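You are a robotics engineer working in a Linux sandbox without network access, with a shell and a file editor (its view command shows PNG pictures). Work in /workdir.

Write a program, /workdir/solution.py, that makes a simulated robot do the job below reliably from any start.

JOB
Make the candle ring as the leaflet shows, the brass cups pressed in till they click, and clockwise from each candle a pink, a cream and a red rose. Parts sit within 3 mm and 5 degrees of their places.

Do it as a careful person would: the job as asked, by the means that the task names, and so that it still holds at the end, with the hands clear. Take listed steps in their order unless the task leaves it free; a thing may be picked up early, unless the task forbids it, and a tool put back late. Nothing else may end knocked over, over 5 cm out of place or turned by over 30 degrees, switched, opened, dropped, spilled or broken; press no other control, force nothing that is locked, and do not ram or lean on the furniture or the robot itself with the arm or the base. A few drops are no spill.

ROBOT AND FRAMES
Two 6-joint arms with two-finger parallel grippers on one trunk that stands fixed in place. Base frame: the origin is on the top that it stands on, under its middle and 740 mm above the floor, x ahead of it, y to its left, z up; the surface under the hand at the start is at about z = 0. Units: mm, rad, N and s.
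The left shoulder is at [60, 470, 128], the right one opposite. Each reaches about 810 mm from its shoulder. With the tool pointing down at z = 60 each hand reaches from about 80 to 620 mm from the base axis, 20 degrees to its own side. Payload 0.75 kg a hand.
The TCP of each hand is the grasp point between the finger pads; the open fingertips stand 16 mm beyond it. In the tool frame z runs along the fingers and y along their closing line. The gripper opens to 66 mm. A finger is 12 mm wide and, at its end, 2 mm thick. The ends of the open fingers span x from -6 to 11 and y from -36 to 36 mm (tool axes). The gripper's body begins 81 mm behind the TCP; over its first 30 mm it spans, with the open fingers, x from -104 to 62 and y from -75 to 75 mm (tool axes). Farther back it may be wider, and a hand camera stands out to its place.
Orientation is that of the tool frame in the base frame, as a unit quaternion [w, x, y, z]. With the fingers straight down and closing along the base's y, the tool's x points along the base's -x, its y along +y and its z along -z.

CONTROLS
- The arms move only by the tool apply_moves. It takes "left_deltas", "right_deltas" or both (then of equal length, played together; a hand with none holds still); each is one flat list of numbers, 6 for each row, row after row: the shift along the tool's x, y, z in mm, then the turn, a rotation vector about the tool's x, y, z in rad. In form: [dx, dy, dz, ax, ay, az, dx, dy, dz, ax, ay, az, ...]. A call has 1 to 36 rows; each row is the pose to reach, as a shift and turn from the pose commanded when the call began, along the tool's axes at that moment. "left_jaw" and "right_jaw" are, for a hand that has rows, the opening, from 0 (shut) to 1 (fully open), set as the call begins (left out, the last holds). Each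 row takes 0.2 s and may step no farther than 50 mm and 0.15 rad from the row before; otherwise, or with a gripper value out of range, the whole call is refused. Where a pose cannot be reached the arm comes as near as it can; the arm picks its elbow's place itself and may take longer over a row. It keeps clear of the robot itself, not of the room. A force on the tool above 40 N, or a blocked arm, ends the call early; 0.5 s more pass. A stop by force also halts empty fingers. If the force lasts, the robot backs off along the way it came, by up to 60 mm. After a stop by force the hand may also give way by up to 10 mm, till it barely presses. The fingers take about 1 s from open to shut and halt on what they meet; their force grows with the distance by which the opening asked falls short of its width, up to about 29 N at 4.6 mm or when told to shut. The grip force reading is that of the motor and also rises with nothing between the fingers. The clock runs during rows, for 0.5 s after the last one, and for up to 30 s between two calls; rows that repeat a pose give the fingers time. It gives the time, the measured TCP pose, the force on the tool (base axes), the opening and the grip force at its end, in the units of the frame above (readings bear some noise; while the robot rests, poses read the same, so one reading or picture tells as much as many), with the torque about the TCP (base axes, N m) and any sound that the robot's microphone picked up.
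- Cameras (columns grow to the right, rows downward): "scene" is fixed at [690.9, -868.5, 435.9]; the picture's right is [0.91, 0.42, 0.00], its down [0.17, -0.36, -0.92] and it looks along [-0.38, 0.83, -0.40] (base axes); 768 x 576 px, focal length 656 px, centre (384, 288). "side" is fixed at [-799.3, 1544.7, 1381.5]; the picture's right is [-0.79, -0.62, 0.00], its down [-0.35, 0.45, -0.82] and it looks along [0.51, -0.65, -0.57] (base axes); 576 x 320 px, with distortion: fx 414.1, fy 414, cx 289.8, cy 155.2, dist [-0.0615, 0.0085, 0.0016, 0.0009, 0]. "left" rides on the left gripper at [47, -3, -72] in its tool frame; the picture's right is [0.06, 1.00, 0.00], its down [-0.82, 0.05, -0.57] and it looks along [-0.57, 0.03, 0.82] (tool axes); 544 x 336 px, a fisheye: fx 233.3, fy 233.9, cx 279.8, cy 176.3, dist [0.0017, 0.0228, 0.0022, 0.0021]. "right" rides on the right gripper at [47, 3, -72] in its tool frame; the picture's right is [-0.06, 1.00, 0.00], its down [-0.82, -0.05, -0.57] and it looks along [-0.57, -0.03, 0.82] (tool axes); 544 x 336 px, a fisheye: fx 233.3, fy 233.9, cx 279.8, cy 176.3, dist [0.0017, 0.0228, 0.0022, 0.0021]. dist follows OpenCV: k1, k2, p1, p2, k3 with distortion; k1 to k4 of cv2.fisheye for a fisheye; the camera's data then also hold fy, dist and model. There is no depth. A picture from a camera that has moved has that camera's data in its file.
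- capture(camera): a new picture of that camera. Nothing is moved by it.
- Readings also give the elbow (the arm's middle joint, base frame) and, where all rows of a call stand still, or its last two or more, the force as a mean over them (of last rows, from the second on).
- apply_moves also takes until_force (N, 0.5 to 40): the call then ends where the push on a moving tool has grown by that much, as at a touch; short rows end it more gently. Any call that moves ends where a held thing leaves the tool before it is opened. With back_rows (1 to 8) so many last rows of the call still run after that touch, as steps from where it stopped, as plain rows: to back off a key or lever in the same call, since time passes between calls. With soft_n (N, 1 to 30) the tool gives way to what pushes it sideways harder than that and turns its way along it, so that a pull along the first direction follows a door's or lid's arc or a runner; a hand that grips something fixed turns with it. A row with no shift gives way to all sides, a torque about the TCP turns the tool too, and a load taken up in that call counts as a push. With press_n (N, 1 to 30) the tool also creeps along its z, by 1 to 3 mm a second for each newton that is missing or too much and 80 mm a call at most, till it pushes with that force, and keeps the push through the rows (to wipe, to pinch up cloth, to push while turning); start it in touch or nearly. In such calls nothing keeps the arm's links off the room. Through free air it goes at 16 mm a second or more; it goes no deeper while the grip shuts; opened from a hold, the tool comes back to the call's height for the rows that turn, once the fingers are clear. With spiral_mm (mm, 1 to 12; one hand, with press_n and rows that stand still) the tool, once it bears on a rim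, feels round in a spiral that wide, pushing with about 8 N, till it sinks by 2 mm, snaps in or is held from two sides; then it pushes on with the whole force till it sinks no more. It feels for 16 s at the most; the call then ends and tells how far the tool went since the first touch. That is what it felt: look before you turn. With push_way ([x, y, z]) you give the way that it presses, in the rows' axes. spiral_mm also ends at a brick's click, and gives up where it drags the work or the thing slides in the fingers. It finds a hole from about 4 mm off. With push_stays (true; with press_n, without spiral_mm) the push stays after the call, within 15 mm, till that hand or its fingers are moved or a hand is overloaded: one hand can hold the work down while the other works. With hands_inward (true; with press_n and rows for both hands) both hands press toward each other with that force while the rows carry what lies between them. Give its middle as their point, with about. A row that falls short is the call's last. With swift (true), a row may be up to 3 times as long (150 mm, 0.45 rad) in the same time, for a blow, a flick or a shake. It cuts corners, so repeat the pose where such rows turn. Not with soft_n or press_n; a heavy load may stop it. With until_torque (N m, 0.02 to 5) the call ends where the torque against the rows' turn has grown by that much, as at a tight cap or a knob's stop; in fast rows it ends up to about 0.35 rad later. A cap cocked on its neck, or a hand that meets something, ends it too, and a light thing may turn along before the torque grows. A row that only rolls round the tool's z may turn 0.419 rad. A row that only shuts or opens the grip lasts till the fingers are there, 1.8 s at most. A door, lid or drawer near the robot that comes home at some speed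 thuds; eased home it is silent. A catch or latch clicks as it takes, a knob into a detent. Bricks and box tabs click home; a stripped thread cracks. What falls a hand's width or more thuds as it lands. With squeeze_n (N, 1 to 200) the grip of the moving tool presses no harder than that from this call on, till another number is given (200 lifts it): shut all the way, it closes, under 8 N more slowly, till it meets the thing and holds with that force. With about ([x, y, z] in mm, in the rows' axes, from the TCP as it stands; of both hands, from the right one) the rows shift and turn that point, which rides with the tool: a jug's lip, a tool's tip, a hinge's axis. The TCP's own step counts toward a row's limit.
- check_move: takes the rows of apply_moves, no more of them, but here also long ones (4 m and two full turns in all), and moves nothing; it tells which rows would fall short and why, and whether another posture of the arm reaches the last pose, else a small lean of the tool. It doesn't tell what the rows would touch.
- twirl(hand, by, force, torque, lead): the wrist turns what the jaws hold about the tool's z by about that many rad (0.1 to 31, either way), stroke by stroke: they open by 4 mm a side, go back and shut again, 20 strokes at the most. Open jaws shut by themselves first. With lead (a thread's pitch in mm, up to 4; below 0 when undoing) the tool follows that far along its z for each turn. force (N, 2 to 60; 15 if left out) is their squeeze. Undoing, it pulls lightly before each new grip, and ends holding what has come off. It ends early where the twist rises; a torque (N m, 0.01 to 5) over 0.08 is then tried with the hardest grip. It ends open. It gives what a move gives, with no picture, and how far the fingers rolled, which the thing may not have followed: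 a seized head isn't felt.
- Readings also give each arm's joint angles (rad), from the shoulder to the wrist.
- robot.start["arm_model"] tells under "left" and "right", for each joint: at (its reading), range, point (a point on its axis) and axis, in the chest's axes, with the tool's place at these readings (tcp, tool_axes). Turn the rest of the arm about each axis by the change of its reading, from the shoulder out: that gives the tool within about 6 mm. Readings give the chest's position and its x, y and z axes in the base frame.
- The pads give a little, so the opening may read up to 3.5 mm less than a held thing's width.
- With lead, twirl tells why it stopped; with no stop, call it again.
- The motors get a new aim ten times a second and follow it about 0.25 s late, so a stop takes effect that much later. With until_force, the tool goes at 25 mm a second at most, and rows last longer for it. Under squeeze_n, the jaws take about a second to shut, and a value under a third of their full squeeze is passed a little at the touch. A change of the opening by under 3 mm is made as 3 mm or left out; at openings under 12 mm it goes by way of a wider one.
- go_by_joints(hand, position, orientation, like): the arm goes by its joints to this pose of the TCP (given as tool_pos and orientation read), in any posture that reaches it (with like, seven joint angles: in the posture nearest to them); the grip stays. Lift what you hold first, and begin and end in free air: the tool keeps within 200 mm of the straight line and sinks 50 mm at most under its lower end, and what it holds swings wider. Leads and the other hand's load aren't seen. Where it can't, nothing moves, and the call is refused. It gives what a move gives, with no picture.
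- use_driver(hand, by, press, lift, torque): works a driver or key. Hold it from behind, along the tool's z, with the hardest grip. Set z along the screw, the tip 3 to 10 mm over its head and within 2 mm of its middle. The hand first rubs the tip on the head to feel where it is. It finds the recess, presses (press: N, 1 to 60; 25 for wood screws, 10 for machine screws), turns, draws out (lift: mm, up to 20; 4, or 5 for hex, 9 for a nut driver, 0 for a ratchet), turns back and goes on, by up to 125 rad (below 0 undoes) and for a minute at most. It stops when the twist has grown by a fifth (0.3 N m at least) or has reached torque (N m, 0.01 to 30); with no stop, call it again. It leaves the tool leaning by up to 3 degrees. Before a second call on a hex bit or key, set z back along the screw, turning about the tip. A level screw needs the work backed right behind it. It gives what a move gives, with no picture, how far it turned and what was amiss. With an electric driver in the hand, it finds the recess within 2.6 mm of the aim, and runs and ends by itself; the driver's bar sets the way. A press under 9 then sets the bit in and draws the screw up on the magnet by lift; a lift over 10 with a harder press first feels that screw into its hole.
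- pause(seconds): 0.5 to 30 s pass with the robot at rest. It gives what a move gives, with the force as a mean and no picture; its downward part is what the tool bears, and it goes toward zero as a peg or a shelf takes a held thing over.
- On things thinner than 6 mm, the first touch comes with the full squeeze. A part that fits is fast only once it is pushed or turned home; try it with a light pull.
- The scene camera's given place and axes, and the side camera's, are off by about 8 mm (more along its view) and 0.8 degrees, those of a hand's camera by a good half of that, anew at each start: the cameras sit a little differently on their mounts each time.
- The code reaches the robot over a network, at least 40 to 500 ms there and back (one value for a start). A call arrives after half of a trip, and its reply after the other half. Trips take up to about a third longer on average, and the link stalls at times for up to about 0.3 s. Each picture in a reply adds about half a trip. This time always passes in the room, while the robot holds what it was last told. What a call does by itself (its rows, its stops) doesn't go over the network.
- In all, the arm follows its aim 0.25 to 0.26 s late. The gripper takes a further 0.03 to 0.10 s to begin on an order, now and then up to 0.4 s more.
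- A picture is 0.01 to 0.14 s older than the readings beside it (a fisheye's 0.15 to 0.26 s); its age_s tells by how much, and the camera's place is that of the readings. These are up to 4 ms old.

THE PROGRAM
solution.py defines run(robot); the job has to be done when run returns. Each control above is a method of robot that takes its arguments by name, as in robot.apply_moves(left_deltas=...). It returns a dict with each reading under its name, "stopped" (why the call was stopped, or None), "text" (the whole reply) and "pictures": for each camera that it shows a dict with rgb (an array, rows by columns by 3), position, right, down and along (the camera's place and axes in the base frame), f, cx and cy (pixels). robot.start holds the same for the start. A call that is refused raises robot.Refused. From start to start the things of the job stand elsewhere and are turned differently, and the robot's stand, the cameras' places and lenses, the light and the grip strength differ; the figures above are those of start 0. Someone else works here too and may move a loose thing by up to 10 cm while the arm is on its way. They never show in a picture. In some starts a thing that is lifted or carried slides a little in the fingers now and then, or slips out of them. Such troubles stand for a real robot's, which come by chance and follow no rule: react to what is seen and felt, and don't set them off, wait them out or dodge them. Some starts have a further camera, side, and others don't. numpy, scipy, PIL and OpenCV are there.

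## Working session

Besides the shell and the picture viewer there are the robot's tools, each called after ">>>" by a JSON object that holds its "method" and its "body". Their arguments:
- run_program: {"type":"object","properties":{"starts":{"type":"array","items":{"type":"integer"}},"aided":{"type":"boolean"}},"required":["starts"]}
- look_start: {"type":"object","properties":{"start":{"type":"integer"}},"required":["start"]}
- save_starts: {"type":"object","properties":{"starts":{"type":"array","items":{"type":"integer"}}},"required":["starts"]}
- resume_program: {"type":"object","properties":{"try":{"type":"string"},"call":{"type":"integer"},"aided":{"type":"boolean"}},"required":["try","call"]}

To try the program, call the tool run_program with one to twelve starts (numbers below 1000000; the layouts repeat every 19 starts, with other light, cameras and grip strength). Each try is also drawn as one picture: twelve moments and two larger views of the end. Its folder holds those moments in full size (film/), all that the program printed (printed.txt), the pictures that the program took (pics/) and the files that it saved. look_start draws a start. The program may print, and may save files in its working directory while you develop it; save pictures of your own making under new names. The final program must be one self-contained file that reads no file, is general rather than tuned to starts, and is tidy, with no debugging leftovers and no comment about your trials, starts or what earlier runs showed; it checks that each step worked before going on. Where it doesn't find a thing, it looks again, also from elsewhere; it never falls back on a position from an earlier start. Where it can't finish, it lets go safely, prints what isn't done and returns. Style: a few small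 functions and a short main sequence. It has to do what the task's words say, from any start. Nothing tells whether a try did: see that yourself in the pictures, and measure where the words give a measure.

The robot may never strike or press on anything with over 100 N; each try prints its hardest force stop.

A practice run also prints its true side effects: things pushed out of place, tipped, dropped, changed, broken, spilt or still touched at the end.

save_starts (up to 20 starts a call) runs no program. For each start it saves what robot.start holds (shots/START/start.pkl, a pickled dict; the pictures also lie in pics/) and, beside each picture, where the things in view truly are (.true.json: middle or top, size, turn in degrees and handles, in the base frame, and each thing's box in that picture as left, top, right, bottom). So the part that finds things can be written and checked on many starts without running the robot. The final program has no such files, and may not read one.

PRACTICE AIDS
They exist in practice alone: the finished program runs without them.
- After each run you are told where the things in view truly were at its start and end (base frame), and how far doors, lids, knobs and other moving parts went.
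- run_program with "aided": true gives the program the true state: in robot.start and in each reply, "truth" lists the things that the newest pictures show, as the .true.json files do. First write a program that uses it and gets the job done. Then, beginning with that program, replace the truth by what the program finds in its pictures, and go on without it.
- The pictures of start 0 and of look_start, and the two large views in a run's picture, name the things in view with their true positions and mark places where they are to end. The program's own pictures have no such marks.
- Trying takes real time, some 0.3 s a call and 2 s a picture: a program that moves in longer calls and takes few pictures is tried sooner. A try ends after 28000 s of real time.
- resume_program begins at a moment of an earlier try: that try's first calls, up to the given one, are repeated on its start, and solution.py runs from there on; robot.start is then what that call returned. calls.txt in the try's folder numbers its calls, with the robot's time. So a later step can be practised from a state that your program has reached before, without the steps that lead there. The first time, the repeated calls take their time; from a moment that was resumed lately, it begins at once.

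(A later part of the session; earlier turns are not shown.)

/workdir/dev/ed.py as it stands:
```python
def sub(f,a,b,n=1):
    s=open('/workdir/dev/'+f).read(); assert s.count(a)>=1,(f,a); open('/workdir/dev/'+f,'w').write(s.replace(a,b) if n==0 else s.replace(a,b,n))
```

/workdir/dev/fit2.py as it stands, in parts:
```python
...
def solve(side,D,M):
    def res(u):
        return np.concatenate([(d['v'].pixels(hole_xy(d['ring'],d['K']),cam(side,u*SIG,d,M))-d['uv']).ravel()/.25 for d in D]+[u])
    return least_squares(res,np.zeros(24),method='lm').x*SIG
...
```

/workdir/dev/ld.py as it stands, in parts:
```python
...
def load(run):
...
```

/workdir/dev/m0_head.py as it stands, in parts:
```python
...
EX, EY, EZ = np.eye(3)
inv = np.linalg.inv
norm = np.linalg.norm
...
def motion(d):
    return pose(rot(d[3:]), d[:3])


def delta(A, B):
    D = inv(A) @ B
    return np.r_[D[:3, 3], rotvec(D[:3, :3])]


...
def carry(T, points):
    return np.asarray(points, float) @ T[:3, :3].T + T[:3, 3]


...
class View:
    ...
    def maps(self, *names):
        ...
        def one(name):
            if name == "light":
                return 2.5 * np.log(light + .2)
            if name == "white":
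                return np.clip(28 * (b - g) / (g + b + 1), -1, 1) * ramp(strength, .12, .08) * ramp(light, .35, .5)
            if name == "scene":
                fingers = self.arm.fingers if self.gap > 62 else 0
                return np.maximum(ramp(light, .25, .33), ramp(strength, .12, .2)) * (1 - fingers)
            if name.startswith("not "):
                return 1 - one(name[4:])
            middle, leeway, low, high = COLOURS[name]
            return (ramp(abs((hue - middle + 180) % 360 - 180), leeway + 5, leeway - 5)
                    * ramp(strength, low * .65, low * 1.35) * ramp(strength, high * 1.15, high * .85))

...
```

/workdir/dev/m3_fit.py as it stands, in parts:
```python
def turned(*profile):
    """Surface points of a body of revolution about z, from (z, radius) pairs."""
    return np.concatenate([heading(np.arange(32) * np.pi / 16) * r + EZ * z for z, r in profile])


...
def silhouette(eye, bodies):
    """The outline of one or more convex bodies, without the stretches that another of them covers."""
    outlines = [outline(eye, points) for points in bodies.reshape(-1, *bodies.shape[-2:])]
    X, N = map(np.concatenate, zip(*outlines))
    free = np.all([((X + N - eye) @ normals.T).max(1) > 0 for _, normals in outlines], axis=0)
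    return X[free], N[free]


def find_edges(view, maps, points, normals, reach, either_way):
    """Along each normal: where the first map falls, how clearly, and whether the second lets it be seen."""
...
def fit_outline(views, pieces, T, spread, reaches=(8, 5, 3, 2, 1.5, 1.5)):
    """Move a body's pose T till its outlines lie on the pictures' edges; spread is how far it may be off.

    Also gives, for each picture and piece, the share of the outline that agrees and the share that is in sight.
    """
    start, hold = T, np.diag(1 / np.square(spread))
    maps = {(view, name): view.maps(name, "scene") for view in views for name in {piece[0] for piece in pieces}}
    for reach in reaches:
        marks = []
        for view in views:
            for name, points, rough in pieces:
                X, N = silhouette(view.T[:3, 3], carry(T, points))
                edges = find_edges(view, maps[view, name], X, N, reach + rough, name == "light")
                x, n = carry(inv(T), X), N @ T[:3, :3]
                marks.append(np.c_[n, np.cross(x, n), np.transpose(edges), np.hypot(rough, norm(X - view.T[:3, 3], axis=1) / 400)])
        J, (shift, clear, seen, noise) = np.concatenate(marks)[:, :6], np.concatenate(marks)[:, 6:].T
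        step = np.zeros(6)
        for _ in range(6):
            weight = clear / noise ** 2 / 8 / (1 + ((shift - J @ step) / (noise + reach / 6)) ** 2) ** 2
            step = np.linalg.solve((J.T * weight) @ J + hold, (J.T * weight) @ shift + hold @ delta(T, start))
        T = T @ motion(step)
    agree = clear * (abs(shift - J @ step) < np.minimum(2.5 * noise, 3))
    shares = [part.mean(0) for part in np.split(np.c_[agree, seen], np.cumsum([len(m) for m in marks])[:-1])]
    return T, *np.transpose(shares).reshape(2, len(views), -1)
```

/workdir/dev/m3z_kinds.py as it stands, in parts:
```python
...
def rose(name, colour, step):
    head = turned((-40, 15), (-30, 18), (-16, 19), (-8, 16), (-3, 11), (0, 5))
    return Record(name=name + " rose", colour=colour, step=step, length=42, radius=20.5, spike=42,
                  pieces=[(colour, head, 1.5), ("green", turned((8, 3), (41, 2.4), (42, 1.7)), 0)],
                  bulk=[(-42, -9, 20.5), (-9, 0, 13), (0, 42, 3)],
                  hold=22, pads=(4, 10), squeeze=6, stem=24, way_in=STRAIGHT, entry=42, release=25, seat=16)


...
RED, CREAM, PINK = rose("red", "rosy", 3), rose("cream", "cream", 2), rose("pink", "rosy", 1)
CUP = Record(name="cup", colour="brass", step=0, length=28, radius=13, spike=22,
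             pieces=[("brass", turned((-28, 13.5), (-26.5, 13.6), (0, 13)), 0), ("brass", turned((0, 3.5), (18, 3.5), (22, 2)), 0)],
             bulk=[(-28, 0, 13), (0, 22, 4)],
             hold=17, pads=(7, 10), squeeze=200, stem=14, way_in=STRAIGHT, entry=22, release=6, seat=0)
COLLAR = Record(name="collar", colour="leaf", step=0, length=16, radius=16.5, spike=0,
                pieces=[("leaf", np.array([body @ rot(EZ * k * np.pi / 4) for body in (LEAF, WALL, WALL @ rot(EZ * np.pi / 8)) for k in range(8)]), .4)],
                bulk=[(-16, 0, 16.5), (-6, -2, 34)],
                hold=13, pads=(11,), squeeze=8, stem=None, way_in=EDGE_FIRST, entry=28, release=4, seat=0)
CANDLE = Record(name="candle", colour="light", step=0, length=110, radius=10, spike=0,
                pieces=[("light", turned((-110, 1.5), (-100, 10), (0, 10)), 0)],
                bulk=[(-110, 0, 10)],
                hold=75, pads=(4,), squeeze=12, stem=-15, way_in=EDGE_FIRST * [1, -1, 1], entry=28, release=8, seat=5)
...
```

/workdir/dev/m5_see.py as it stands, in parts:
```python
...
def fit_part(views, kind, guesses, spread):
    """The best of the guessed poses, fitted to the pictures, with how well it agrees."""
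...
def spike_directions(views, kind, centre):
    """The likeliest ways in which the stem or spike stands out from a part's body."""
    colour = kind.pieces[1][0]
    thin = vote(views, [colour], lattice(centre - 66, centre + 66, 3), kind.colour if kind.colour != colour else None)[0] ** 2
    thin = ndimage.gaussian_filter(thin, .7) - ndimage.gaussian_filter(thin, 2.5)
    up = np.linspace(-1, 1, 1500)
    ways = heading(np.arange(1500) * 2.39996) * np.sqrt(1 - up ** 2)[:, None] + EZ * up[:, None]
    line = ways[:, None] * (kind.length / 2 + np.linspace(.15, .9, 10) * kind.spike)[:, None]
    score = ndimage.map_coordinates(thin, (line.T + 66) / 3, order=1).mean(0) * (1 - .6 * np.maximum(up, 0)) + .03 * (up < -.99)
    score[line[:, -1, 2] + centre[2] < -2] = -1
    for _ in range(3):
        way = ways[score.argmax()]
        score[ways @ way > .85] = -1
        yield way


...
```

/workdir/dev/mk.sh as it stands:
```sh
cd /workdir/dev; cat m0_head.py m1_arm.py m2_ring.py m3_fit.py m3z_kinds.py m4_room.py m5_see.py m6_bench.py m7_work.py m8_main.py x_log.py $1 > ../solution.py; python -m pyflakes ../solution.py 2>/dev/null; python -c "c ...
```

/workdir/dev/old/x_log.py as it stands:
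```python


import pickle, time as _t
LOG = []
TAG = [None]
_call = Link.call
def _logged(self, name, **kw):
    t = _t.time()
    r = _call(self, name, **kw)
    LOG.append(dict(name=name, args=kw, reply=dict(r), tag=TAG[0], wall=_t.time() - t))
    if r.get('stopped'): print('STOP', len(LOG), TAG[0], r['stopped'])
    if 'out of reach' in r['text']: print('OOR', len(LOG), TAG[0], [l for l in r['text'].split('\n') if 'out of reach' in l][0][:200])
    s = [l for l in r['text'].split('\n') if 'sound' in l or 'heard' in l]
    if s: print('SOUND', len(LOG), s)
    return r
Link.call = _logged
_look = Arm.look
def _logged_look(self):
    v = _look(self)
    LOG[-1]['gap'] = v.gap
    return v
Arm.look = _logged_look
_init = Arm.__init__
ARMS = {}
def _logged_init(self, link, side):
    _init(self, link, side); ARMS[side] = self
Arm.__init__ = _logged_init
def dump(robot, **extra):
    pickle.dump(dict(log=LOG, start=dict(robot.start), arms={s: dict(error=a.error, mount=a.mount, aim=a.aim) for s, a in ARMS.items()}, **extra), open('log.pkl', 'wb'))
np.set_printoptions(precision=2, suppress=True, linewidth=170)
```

View /workdir/v/a.png

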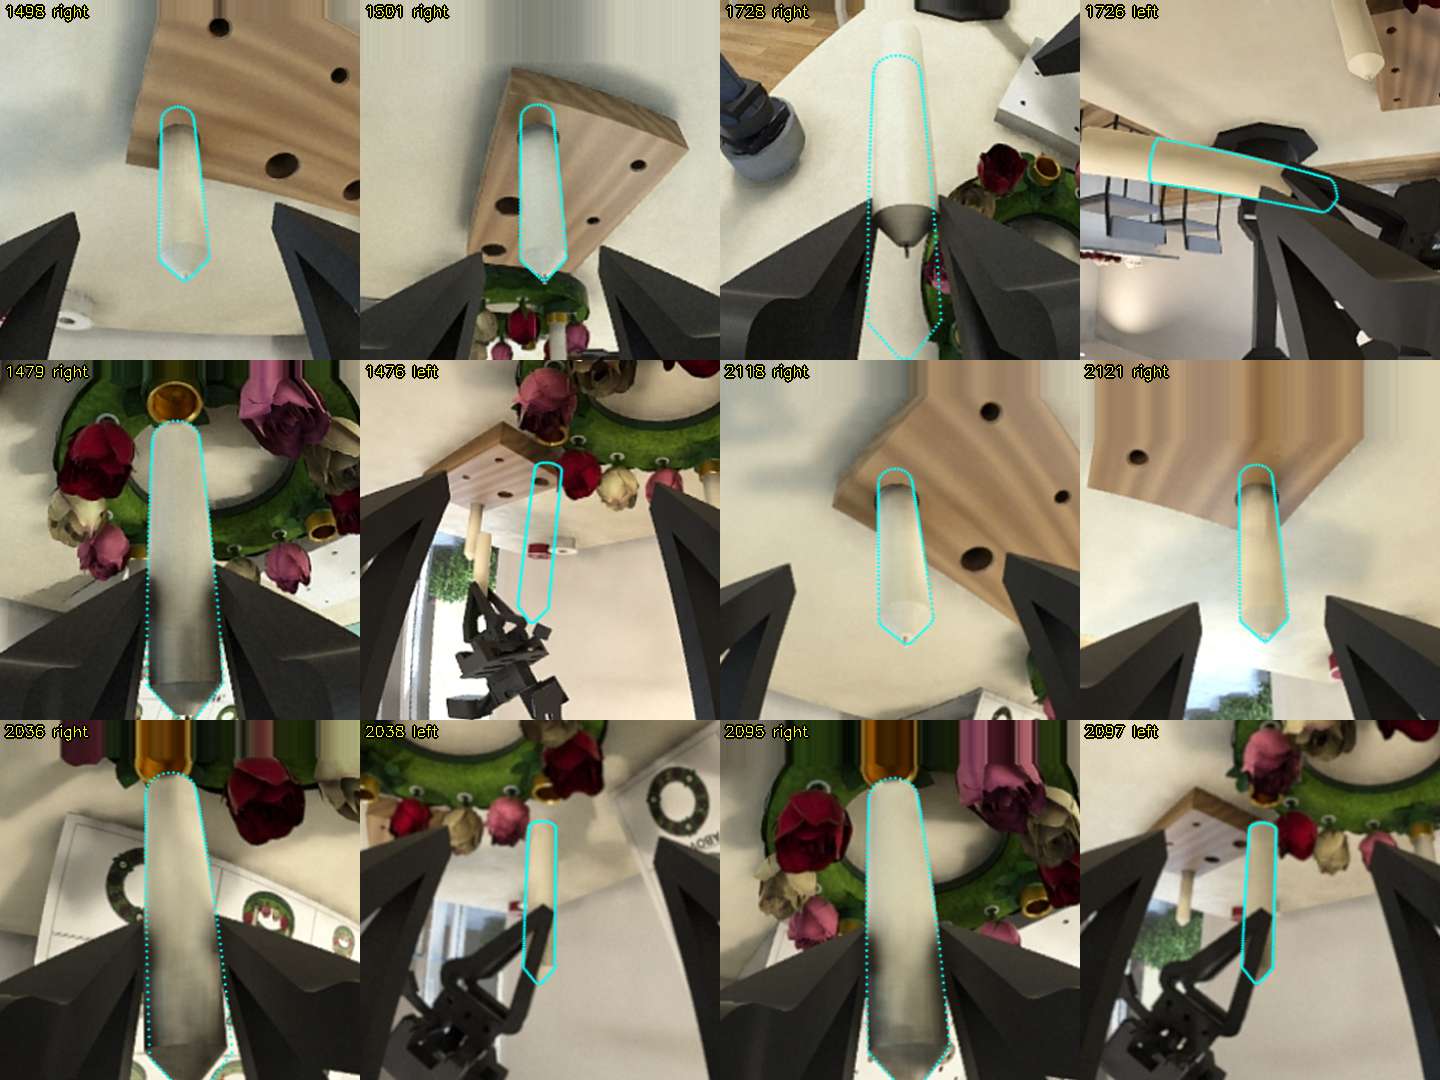

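```bash
cd /workdir/dev; cp m3_fit.py m0_head.py m5_see.py old/; python - <<'E'
from ed import *
sub('m0_head.py','''            if name == "white":''','''            if name == "wax":
                return 6 * np.log((g + b) / level + .4)
            if name == "stem":
                return cv2.morphologyEx(one("green"), cv2.MORPH_TOPHAT, np.ones((17, 17)))
            if name == "white":''')
sub('m0_head.py','''            if name.startswith("not "):''','''            if name == "clear":
                return one("scene") * (1 - cv2.dilate(one("green") - one("stem"), np.ones((3, 3))))
            if name.startswith("not "):''')
sub('m3_fit.py','view.maps(name, "scene")','view.maps(name, "clear" if name == "stem" else "scene")')
sub('m3_fit.py','name == "light"','name == "wax"')
s=open('m3_fit.py').read(); a=s.index('    start, hold = T'); b=s.index('    shares = ')
s=s[:a]+'''    start, count = T, len(views) * len(pieces)
    hold = np.diag(np.r_[spread, [.04] * count] ** -2.0)
    maps = {(view, name): view.maps(name, "clear" if name == "stem" else "scene") for view in views for name in {piece[0] for piece in pieces}}
    for reach in reaches:
        marks = []
        for swell, (view, (name, points, rough)) in zip(np.eye(count), product(views, pieces)):
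            X, N = silhouette(view.T[:3, 3], carry(T, points))
            edges = find_edges(view, maps[view, name], X, N, reach + rough, name == "wax")
            x, n = carry(inv(T), X), N @ T[:3, :3]
            marks.append(np.c_[n, np.cross(x, n), np.outer(((x - x.mean(0)) * n).sum(1), swell), np.transpose(edges),
                               np.hypot(rough, norm(X - view.T[:3, 3], axis=1) / 400)])
        J, (shift, clear, seen, noise) = np.concatenate(marks)[:, :-4], np.concatenate(marks)[:, -4:].T
        step = np.zeros(6 + count)
        for _ in range(6):
            weight = clear / noise ** 2 / 8 / (1 + ((shift - J @ step) / (noise + reach / 6)) ** 2) ** 2
            step = np.linalg.solve((J.T * weight) @ J + hold, (J.T * weight) @ shift + hold[:, :6] @ delta(T, start))
        T = T @ motion(step[:6])
    agree = clear * (abs(shift - J @ step) < np.minimum(2.5 * noise, 3))
'''+s[b:]
open('m3_fit.py','w').write(s)
sub('m3z_kinds.py','("green", turned((8, 3)','("stem", turned((8, 3)')
sub('m3z_kinds.py','colour="light"','colour="wax"')
sub('m3z_kinds.py','[("light", turned((-110, 1.5), (-100, 10), (0, 10)), 0)]','[("wax", turned((-110, 1.5), (-100, 10), (0, 10)), 0), ("wax", turned((0, 10)), 0)]')
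sub('m5_see.py','''    colour = kind.pieces[1][0]
''','''    colour = "brass" if kind is CUP else "green"
''')
E
cat > c6.py <<'E'
# replay all in-hand measurements: fresh fit, joint fit
from ld import *
import copy
KINDS={k.name:k for k in (CUP,COLLAR,CANDLE,RED,CREAM,PINK)}
run=sys.argv[1]; D=load(run); V=D['V']; L=D['log']; want=sys.argv[2]
prev=None
for i in sorted(V):
    h=L[i]['held']
    if not h or want not in h[0]: continue
    j=i+2 if i+2 in V and not L[i+2]['held'] else max(k for k in V if k<i)
    kind=KINDS[h[0]]; hand=V[i].tool; views=[V[i],V[j]]; T=hand@h[1]
    low=T[2,3]<36+kind.entry-5; show=abs(T[2,2])<.5 or T[2,3]>190
    if low: prev=None; continue
    # same calibration for both
    a=V[j].arm; 
    f=fit_part(views,kind,[T]+([T@motion([0,0,d,0,0,0]) for d in (10,20,30)] if kind is CANDLE else []),[6,6,6,.2,.2,.1]); H=inv(hand)@f.T; tip=carry(H,EZ*kind.spike); tip0=carry(h[1],EZ*kind.spike)
    out=f'{i} {V[i].arm.side[0]} {h[0][:4]} {"show" if show else "over"} {f.agree} {f.score:.2f} tip {tip} d {tip-tip0}'
    if prev and not show and kind.spike:
        old=[]
        for v in prev[0]: v=copy.copy(v); v.T=hand@inv(prev[1])@v.T; old.append(v)
        g=fit_part(old+views,kind,[hand@prev[2]],[6,6,6,.2,.2,.1]); tp=carry(prev[2],EZ*kind.spike)
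        out+=f' | fresh-show {tip-tp} joint-show {carry(inv(hand)@g.T,EZ*kind.spike)-tp} {g.agree}'
    if not show or not kind.spike: print(out)
    prev=(views,hand,H) if show else None
E
export OMP_NUM_THREADS=1; for w in collar candle rose; do (python c6.py 019_start1 $w > o1.txt &  python c6.py 019_start0 $w > o2.txt; wait); cat o2.txt o1.txt | sed 's/  */ /g'; done
```

```text
466 r coll over [0.57 0.72] 0.61 tip [10.18 -0.29 20.15] d [ 0.59 -0.27 -1.38]
505 r coll over [0.61 0.77] 0.65 tip [ 9.62 -0.17 21.62] d [-0.47 -0.14 -0.45]
543 r coll over [0.77 0.7 ] 0.69 tip [ 9.54 0.34 21.95] d [0.4 0.35 0.16]
342 r coll over [0.73 0.59] 0.62 tip [12.12 0.42 18.57] d [ 1.87 0.44 -3.33]
357 r coll over [0.48 0.45] 0.43 tip [12.92 0.12 19.12] d [ 0.87 0.12 -0.28]
371 r coll over [0.49 0.55] 0.48 tip [14.34 -0.09 16.25] d [ 0.59 0.33 -1.48]
529 r coll over [0.78 0.45] 0.57 tip [10.86 0.49 24.31] d [1.68 0.5 1. ]
572 r coll over [0.73 0.64] 0.64 tip [10.43 0.21 21.4 ] d [ 0.44 0.19 -0.91]
660 l coll over [0.64 0.36] 0.46 tip [ 8.8 0.31 21.51] d [-1.17 0.32 0.04]
1412 r cand over [0.82 0.78] 0.72 tip [61.77 0.36 89.27] d [17.37 0.38 23.37]
1438 r cand over [0.84 0.82] 0.75 tip [61.35 0.38 89.08] d [16.95 0.4 23.18]
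1479 r cand over [0.87 0.88] 0.79 tip [61.52 -0.21 91.75] d [17.5 -0.16 26.05]
1728 r cand show [0.24 1.09] 0.53 tip [60.98 0.63 91.9 ] d [17.22 0.09 25.91]
1734 r cand show [0.16 0.62] 0.37 tip [60.43 0.68 91.76] d [16.67 0.14 25.77]
1740 r cand show [0.2 0.65] 0.40 tip [60.24 0.71 91.82] d [16.47 0.17 25.83]
1750 r cand show [0.2 0.62] 0.39 tip [59.71 0.66 92.09] d [15.94 0.12 26.1 ]
1756 r cand show [0.2 0.64] 0.39 tip [59.65 0.68 92.09] d [15.89 0.14 26.11]
1762 r cand show [0.14 0.62] 0.36 tip [59.4 0.72 92.01] d [15.64 0.18 26.02]
2036 r cand over [0.73 0.79] 0.68 tip [62.69 -0.39 88.74] d [19.41 -0.4 23.08]
2044 r cand over [0.71 0.71] 0.63 tip [59.56 1.3 88.1 ] d [16.28 1.3 22.43]
2052 r cand over [0.65 0.69] 0.60 tip [60.08 1.59 87.87] d [16.8 1.59 22.2 ]
2060 r cand over [0.65 0.75] 0.64 tip [59.54 1.1 88.97] d [16.26 1.09 23.3 ]
2095 r cand over [0.8 0.82] 0.73 tip [62.37 -0.21 91.38] d [18.03 -0.11 24.55]
652 l red over [0.6 0.72] 0.60 tip [43.39 0.09 59.32] d [ 1.11 -0.15 0.5 ] | fresh-show [ 0.82 -0.13 0.11] joint-show [0.18 0.01 0.16] [0.66 0.79 0.61 0.71]
865 l red over [0.87 0.82] 0.74 tip [41.13 0.45 58.27] d [ 1.57 -1.19 1.44] | fresh-show [ 0.59 -1.06 -0.19] joint-show [ 1. -1.03 0.39] [0.84 0.66 0.92 0.81]
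931 l red over [0.65 0.87] 0.68 tip [40.81 -0.81 57.64] d [ 0.76 -1.5 -1.1 ] | fresh-show [ 0.77 -1.38 -0.58] joint-show [ 0.18 -1.14 -0.67] [0.61 0.85 0.59 0.87]
975 r crea over [0.51 0.78] 0.58 tip [48.83 3.2 46.04] d [-1.22 0.79 -0.66] | fresh-show [-1.73 0.24 -0.87] joint-show [ 0.12 -0. 0.33] [0.72 0.81 0.63 0.85]
1043 l crea over [0.8 0.76] 0.68 tip [44.5 2.02 59.75] d [2.73 0.52 2.34] | fresh-show [0.91 0.25 0.37] joint-show [0.55 0.13 0.36] [0.68 0.76 0.89 0.77]
1108 l crea over [0.73 0.81] 0.68 tip [48.29 2.07 64. ] d [2.03 2.06 2.81] | fresh-show [6.23 1.14 8.4 ] joint-show [ 0.14 -0.15 0.37] [0.38 0.72 0.22 0.55]
1143 l crea over [0.69 0.76] 0.64 tip [41.5 1.51 55.46] d [0.76 0.97 0.87] | fresh-show [1.11 1.4 1.57] joint-show [-0.03 0.12 0.15] [0.84 0.8 0.56 0.83]
1210 l pink over [0.81 0.58] 0.56 tip [42.44 -2.17 55.52] d [ 3.71 -2.48 -1.65] | fresh-show [ 3.51 -2.36 -1.71] joint-show [0.03 0.04 0.13] [0.67 0.83 0.66 0.61]
1226 l pink over [0.81 0.57] 0.57 tip [43.72 -2.43 55.71] d [ 5.08 -2.79 -1.49] | fresh-show [ 4.9 -2.65 -1.7 ] joint-show [0.08 0. 0.06] [0.68 0.81 0.67 0.59]
1301 l pink over [0.9 0.79] 0.73 tip [40.63 0.91 57.35] d [ 1.69 -0.19 0.88] | fresh-show [ 1.46 -0.03 0.9 ] joint-show [0.9 0.19 0.56] [0.83 0.78 0.9 0.8 ]
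1366 l pink over [0.64 0.85] 0.68 tip [42.63 6.72 56.28] d [1.52 4.8 1.13] | fresh-show [1.1 5.35 0.41] joint-show [-0.2 0.53 -0.12] [0.64 0.8 0.58 0.84]
727 l red over [0.51 0.6 ] 0.50 tip [40.41 2.1 55.19] d [ 1.79 -0.26 -0.34] | fresh-show [ 1.64 -0.2 -0.19] joint-show [ 0.6 -0.07 -0.35] [0.56 0.78 0.49 0.57]
802 l red over [0.94 0.69] 0.70 tip [42.89 -0.32 59.37] d [ 1.58 -0.62 2.2 ] | fresh-show [ 1.43 -0.53 2.32] joint-show [ 0.9 -0.1 1.08] [0.56 0.78 0.79 0.72]
1087 r red over [0.7 0.83] 0.68 tip [39.74 0.27 56.67] d [1.68 0.28 1.74] | fresh-show [1.45 0.79 1.26] joint-show [ 0.18 0.55 -0.13] [0.57 0.81 0.56 0.77]
1297 r crea over [0.43 0.86] 0.61 tip [40.7 -5.74 55.02] d [ 2.9 -5.95 -0.65] | fresh-show [ 2.41 -5.99 -1.38] joint-show [ 0.23 0. -0.32] [0.49 0.7 0.43 0.79]
1316 r crea over [0.69 0.78] 0.65 tip [41.02 2.78 60.28] d [-1.51 3.14 5.48] | fresh-show [0.71 3.04 3.98] joint-show [-1.16 0.35 2.35] [0.68 0.34 0.49 0.77]
1404 l crea over [0.61 0.8 ] 0.64 tip [43.62 -2.47 57.22] d [ 3.49 -3.35 0.52] | fresh-show [ 2.98 -3.35 -0.07] joint-show [0.95 0.1 1.59] [0.57 0.73 0.59 0.77]
1473 l crea over [0.7 0.81] 0.68 tip [41.76 2.06 58.15] d [-0.32 0.71 0.67] | fresh-show [2.39 0.63 2.33] joint-show [ 2.04 -0.01 2.72] [0.56 0.76 0.66 0.8 ]
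1550 l pink over [0.8 0.66] 0.61 tip [47.06 -1.63 53.07] d [ 5.62 -3.44 -2.09] | fresh-show [ 5.43 -3.45 -2.22] joint-show [ 0.09 -0.01 0.1 ] [0.58 0.77 0.6 0.68]
1839 r pink over [0.56 0.86] 0.64 tip [40.23 0.43 59.71] d [-0.69 0.68 -2.51] | fresh-show [-0.9 -0.12 -2.24] joint-show [-0.15 -0.46 -0.26] [0.71 0.68 0.64 0.85]
1912 l pink over [0.76 0.57] 0.58 tip [41.21 -0.65 58.48] d [ 1.73 -0.22 0.77] | fresh-show [ 1.46 -0.19 0.73] joint-show [ 0.52 -0.06 -0.32] [0.58 0.78 0.73 0.58]
1995 l pink over [0.75 0.79] 0.66 tip [43.47 0.76 60.36] d [ 2.38 -0.16 2.01] | fresh-show [ 2.11 -0.13 1.72] joint-show [ 0.51 0.09 -0.62] [0.59 0.81 0.64 0.86]
```

```bash
cd /workdir; ls dev runs; wc -l dev/m*.py; cat dev/mk.sh
```

```text
dev:
a2.py
base.py
c1.py
c2.py
c3.py
c4.py
c5.py
c6.py
cam.py
e1.py
e10.py
e11.py
e12.py
e2.py
e3.py
e4.py
e5.py
e6.py
e7.py
e8.py
e9.py
ed.py
evalsee.py
explib.py
fit1.py
fit2.py
holes.py
hv.py
k1.py
k2.py
k3.py
ld.py
m0_head.py
m1_arm.py
m2_ring.py
m3_fit.py
m3z_kinds.py
m4_room.py
m5_see.py
m6_bench.py
m7_work.py
m8_main.py
mk.sh
o1.txt
o2.txt
old
ortho.py
p1.py
plan_hand.py
plan_scan.py
plan_survey.py
plot.py
recal.pkl
recal.py
seen
sh.py
sheet.py
t.py
t2.py
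t3.py
t4.py
truthpts.pkl
x_col.py
x_log.py
x_phys.py

runs:
002_start0
003_start0
003_start13
003_start9
004_start0
005_start0
005_start5
006_start0
007_start0
008_start0
009_start0
010_start0
011_start0
012_start0
013_start0
014_start1
014_start10
014_start12
014_start15
014_start16
014_start17
014_start18
014_start2
014_start3
014_start4
014_start5
014_start9
015_start0
015_start11
015_start13
015_start14
015_start6
015_start7
015_start8
016_start0
017_start0
018_start0
018_start1
019_start0
019_start1
  206 dev/m0_head.py
  196 dev/m1_arm.py
  109 dev/m2_ring.py
   69 dev/m3_fit.py
   34 dev/m3z_kinds.py
   87 dev/m4_room.py
  160 dev/m5_see.py
  145 dev/m6_bench.py
  288 dev/m7_work.py
   43 dev/m8_main.py
 1337 total
cd /workdir/dev; cat m0_head.py m1_arm.py m2_ring.py m3_fit.py m3z_kinds.py m4_room.py m5_see.py m6_bench.py m7_work.py m8_main.py x_log.py $1 > ../solution.py; python -m pyflakes ../solution.py 2>/dev/null; python -c "compile(open('../solution.py').read(),'s','exec')"
```

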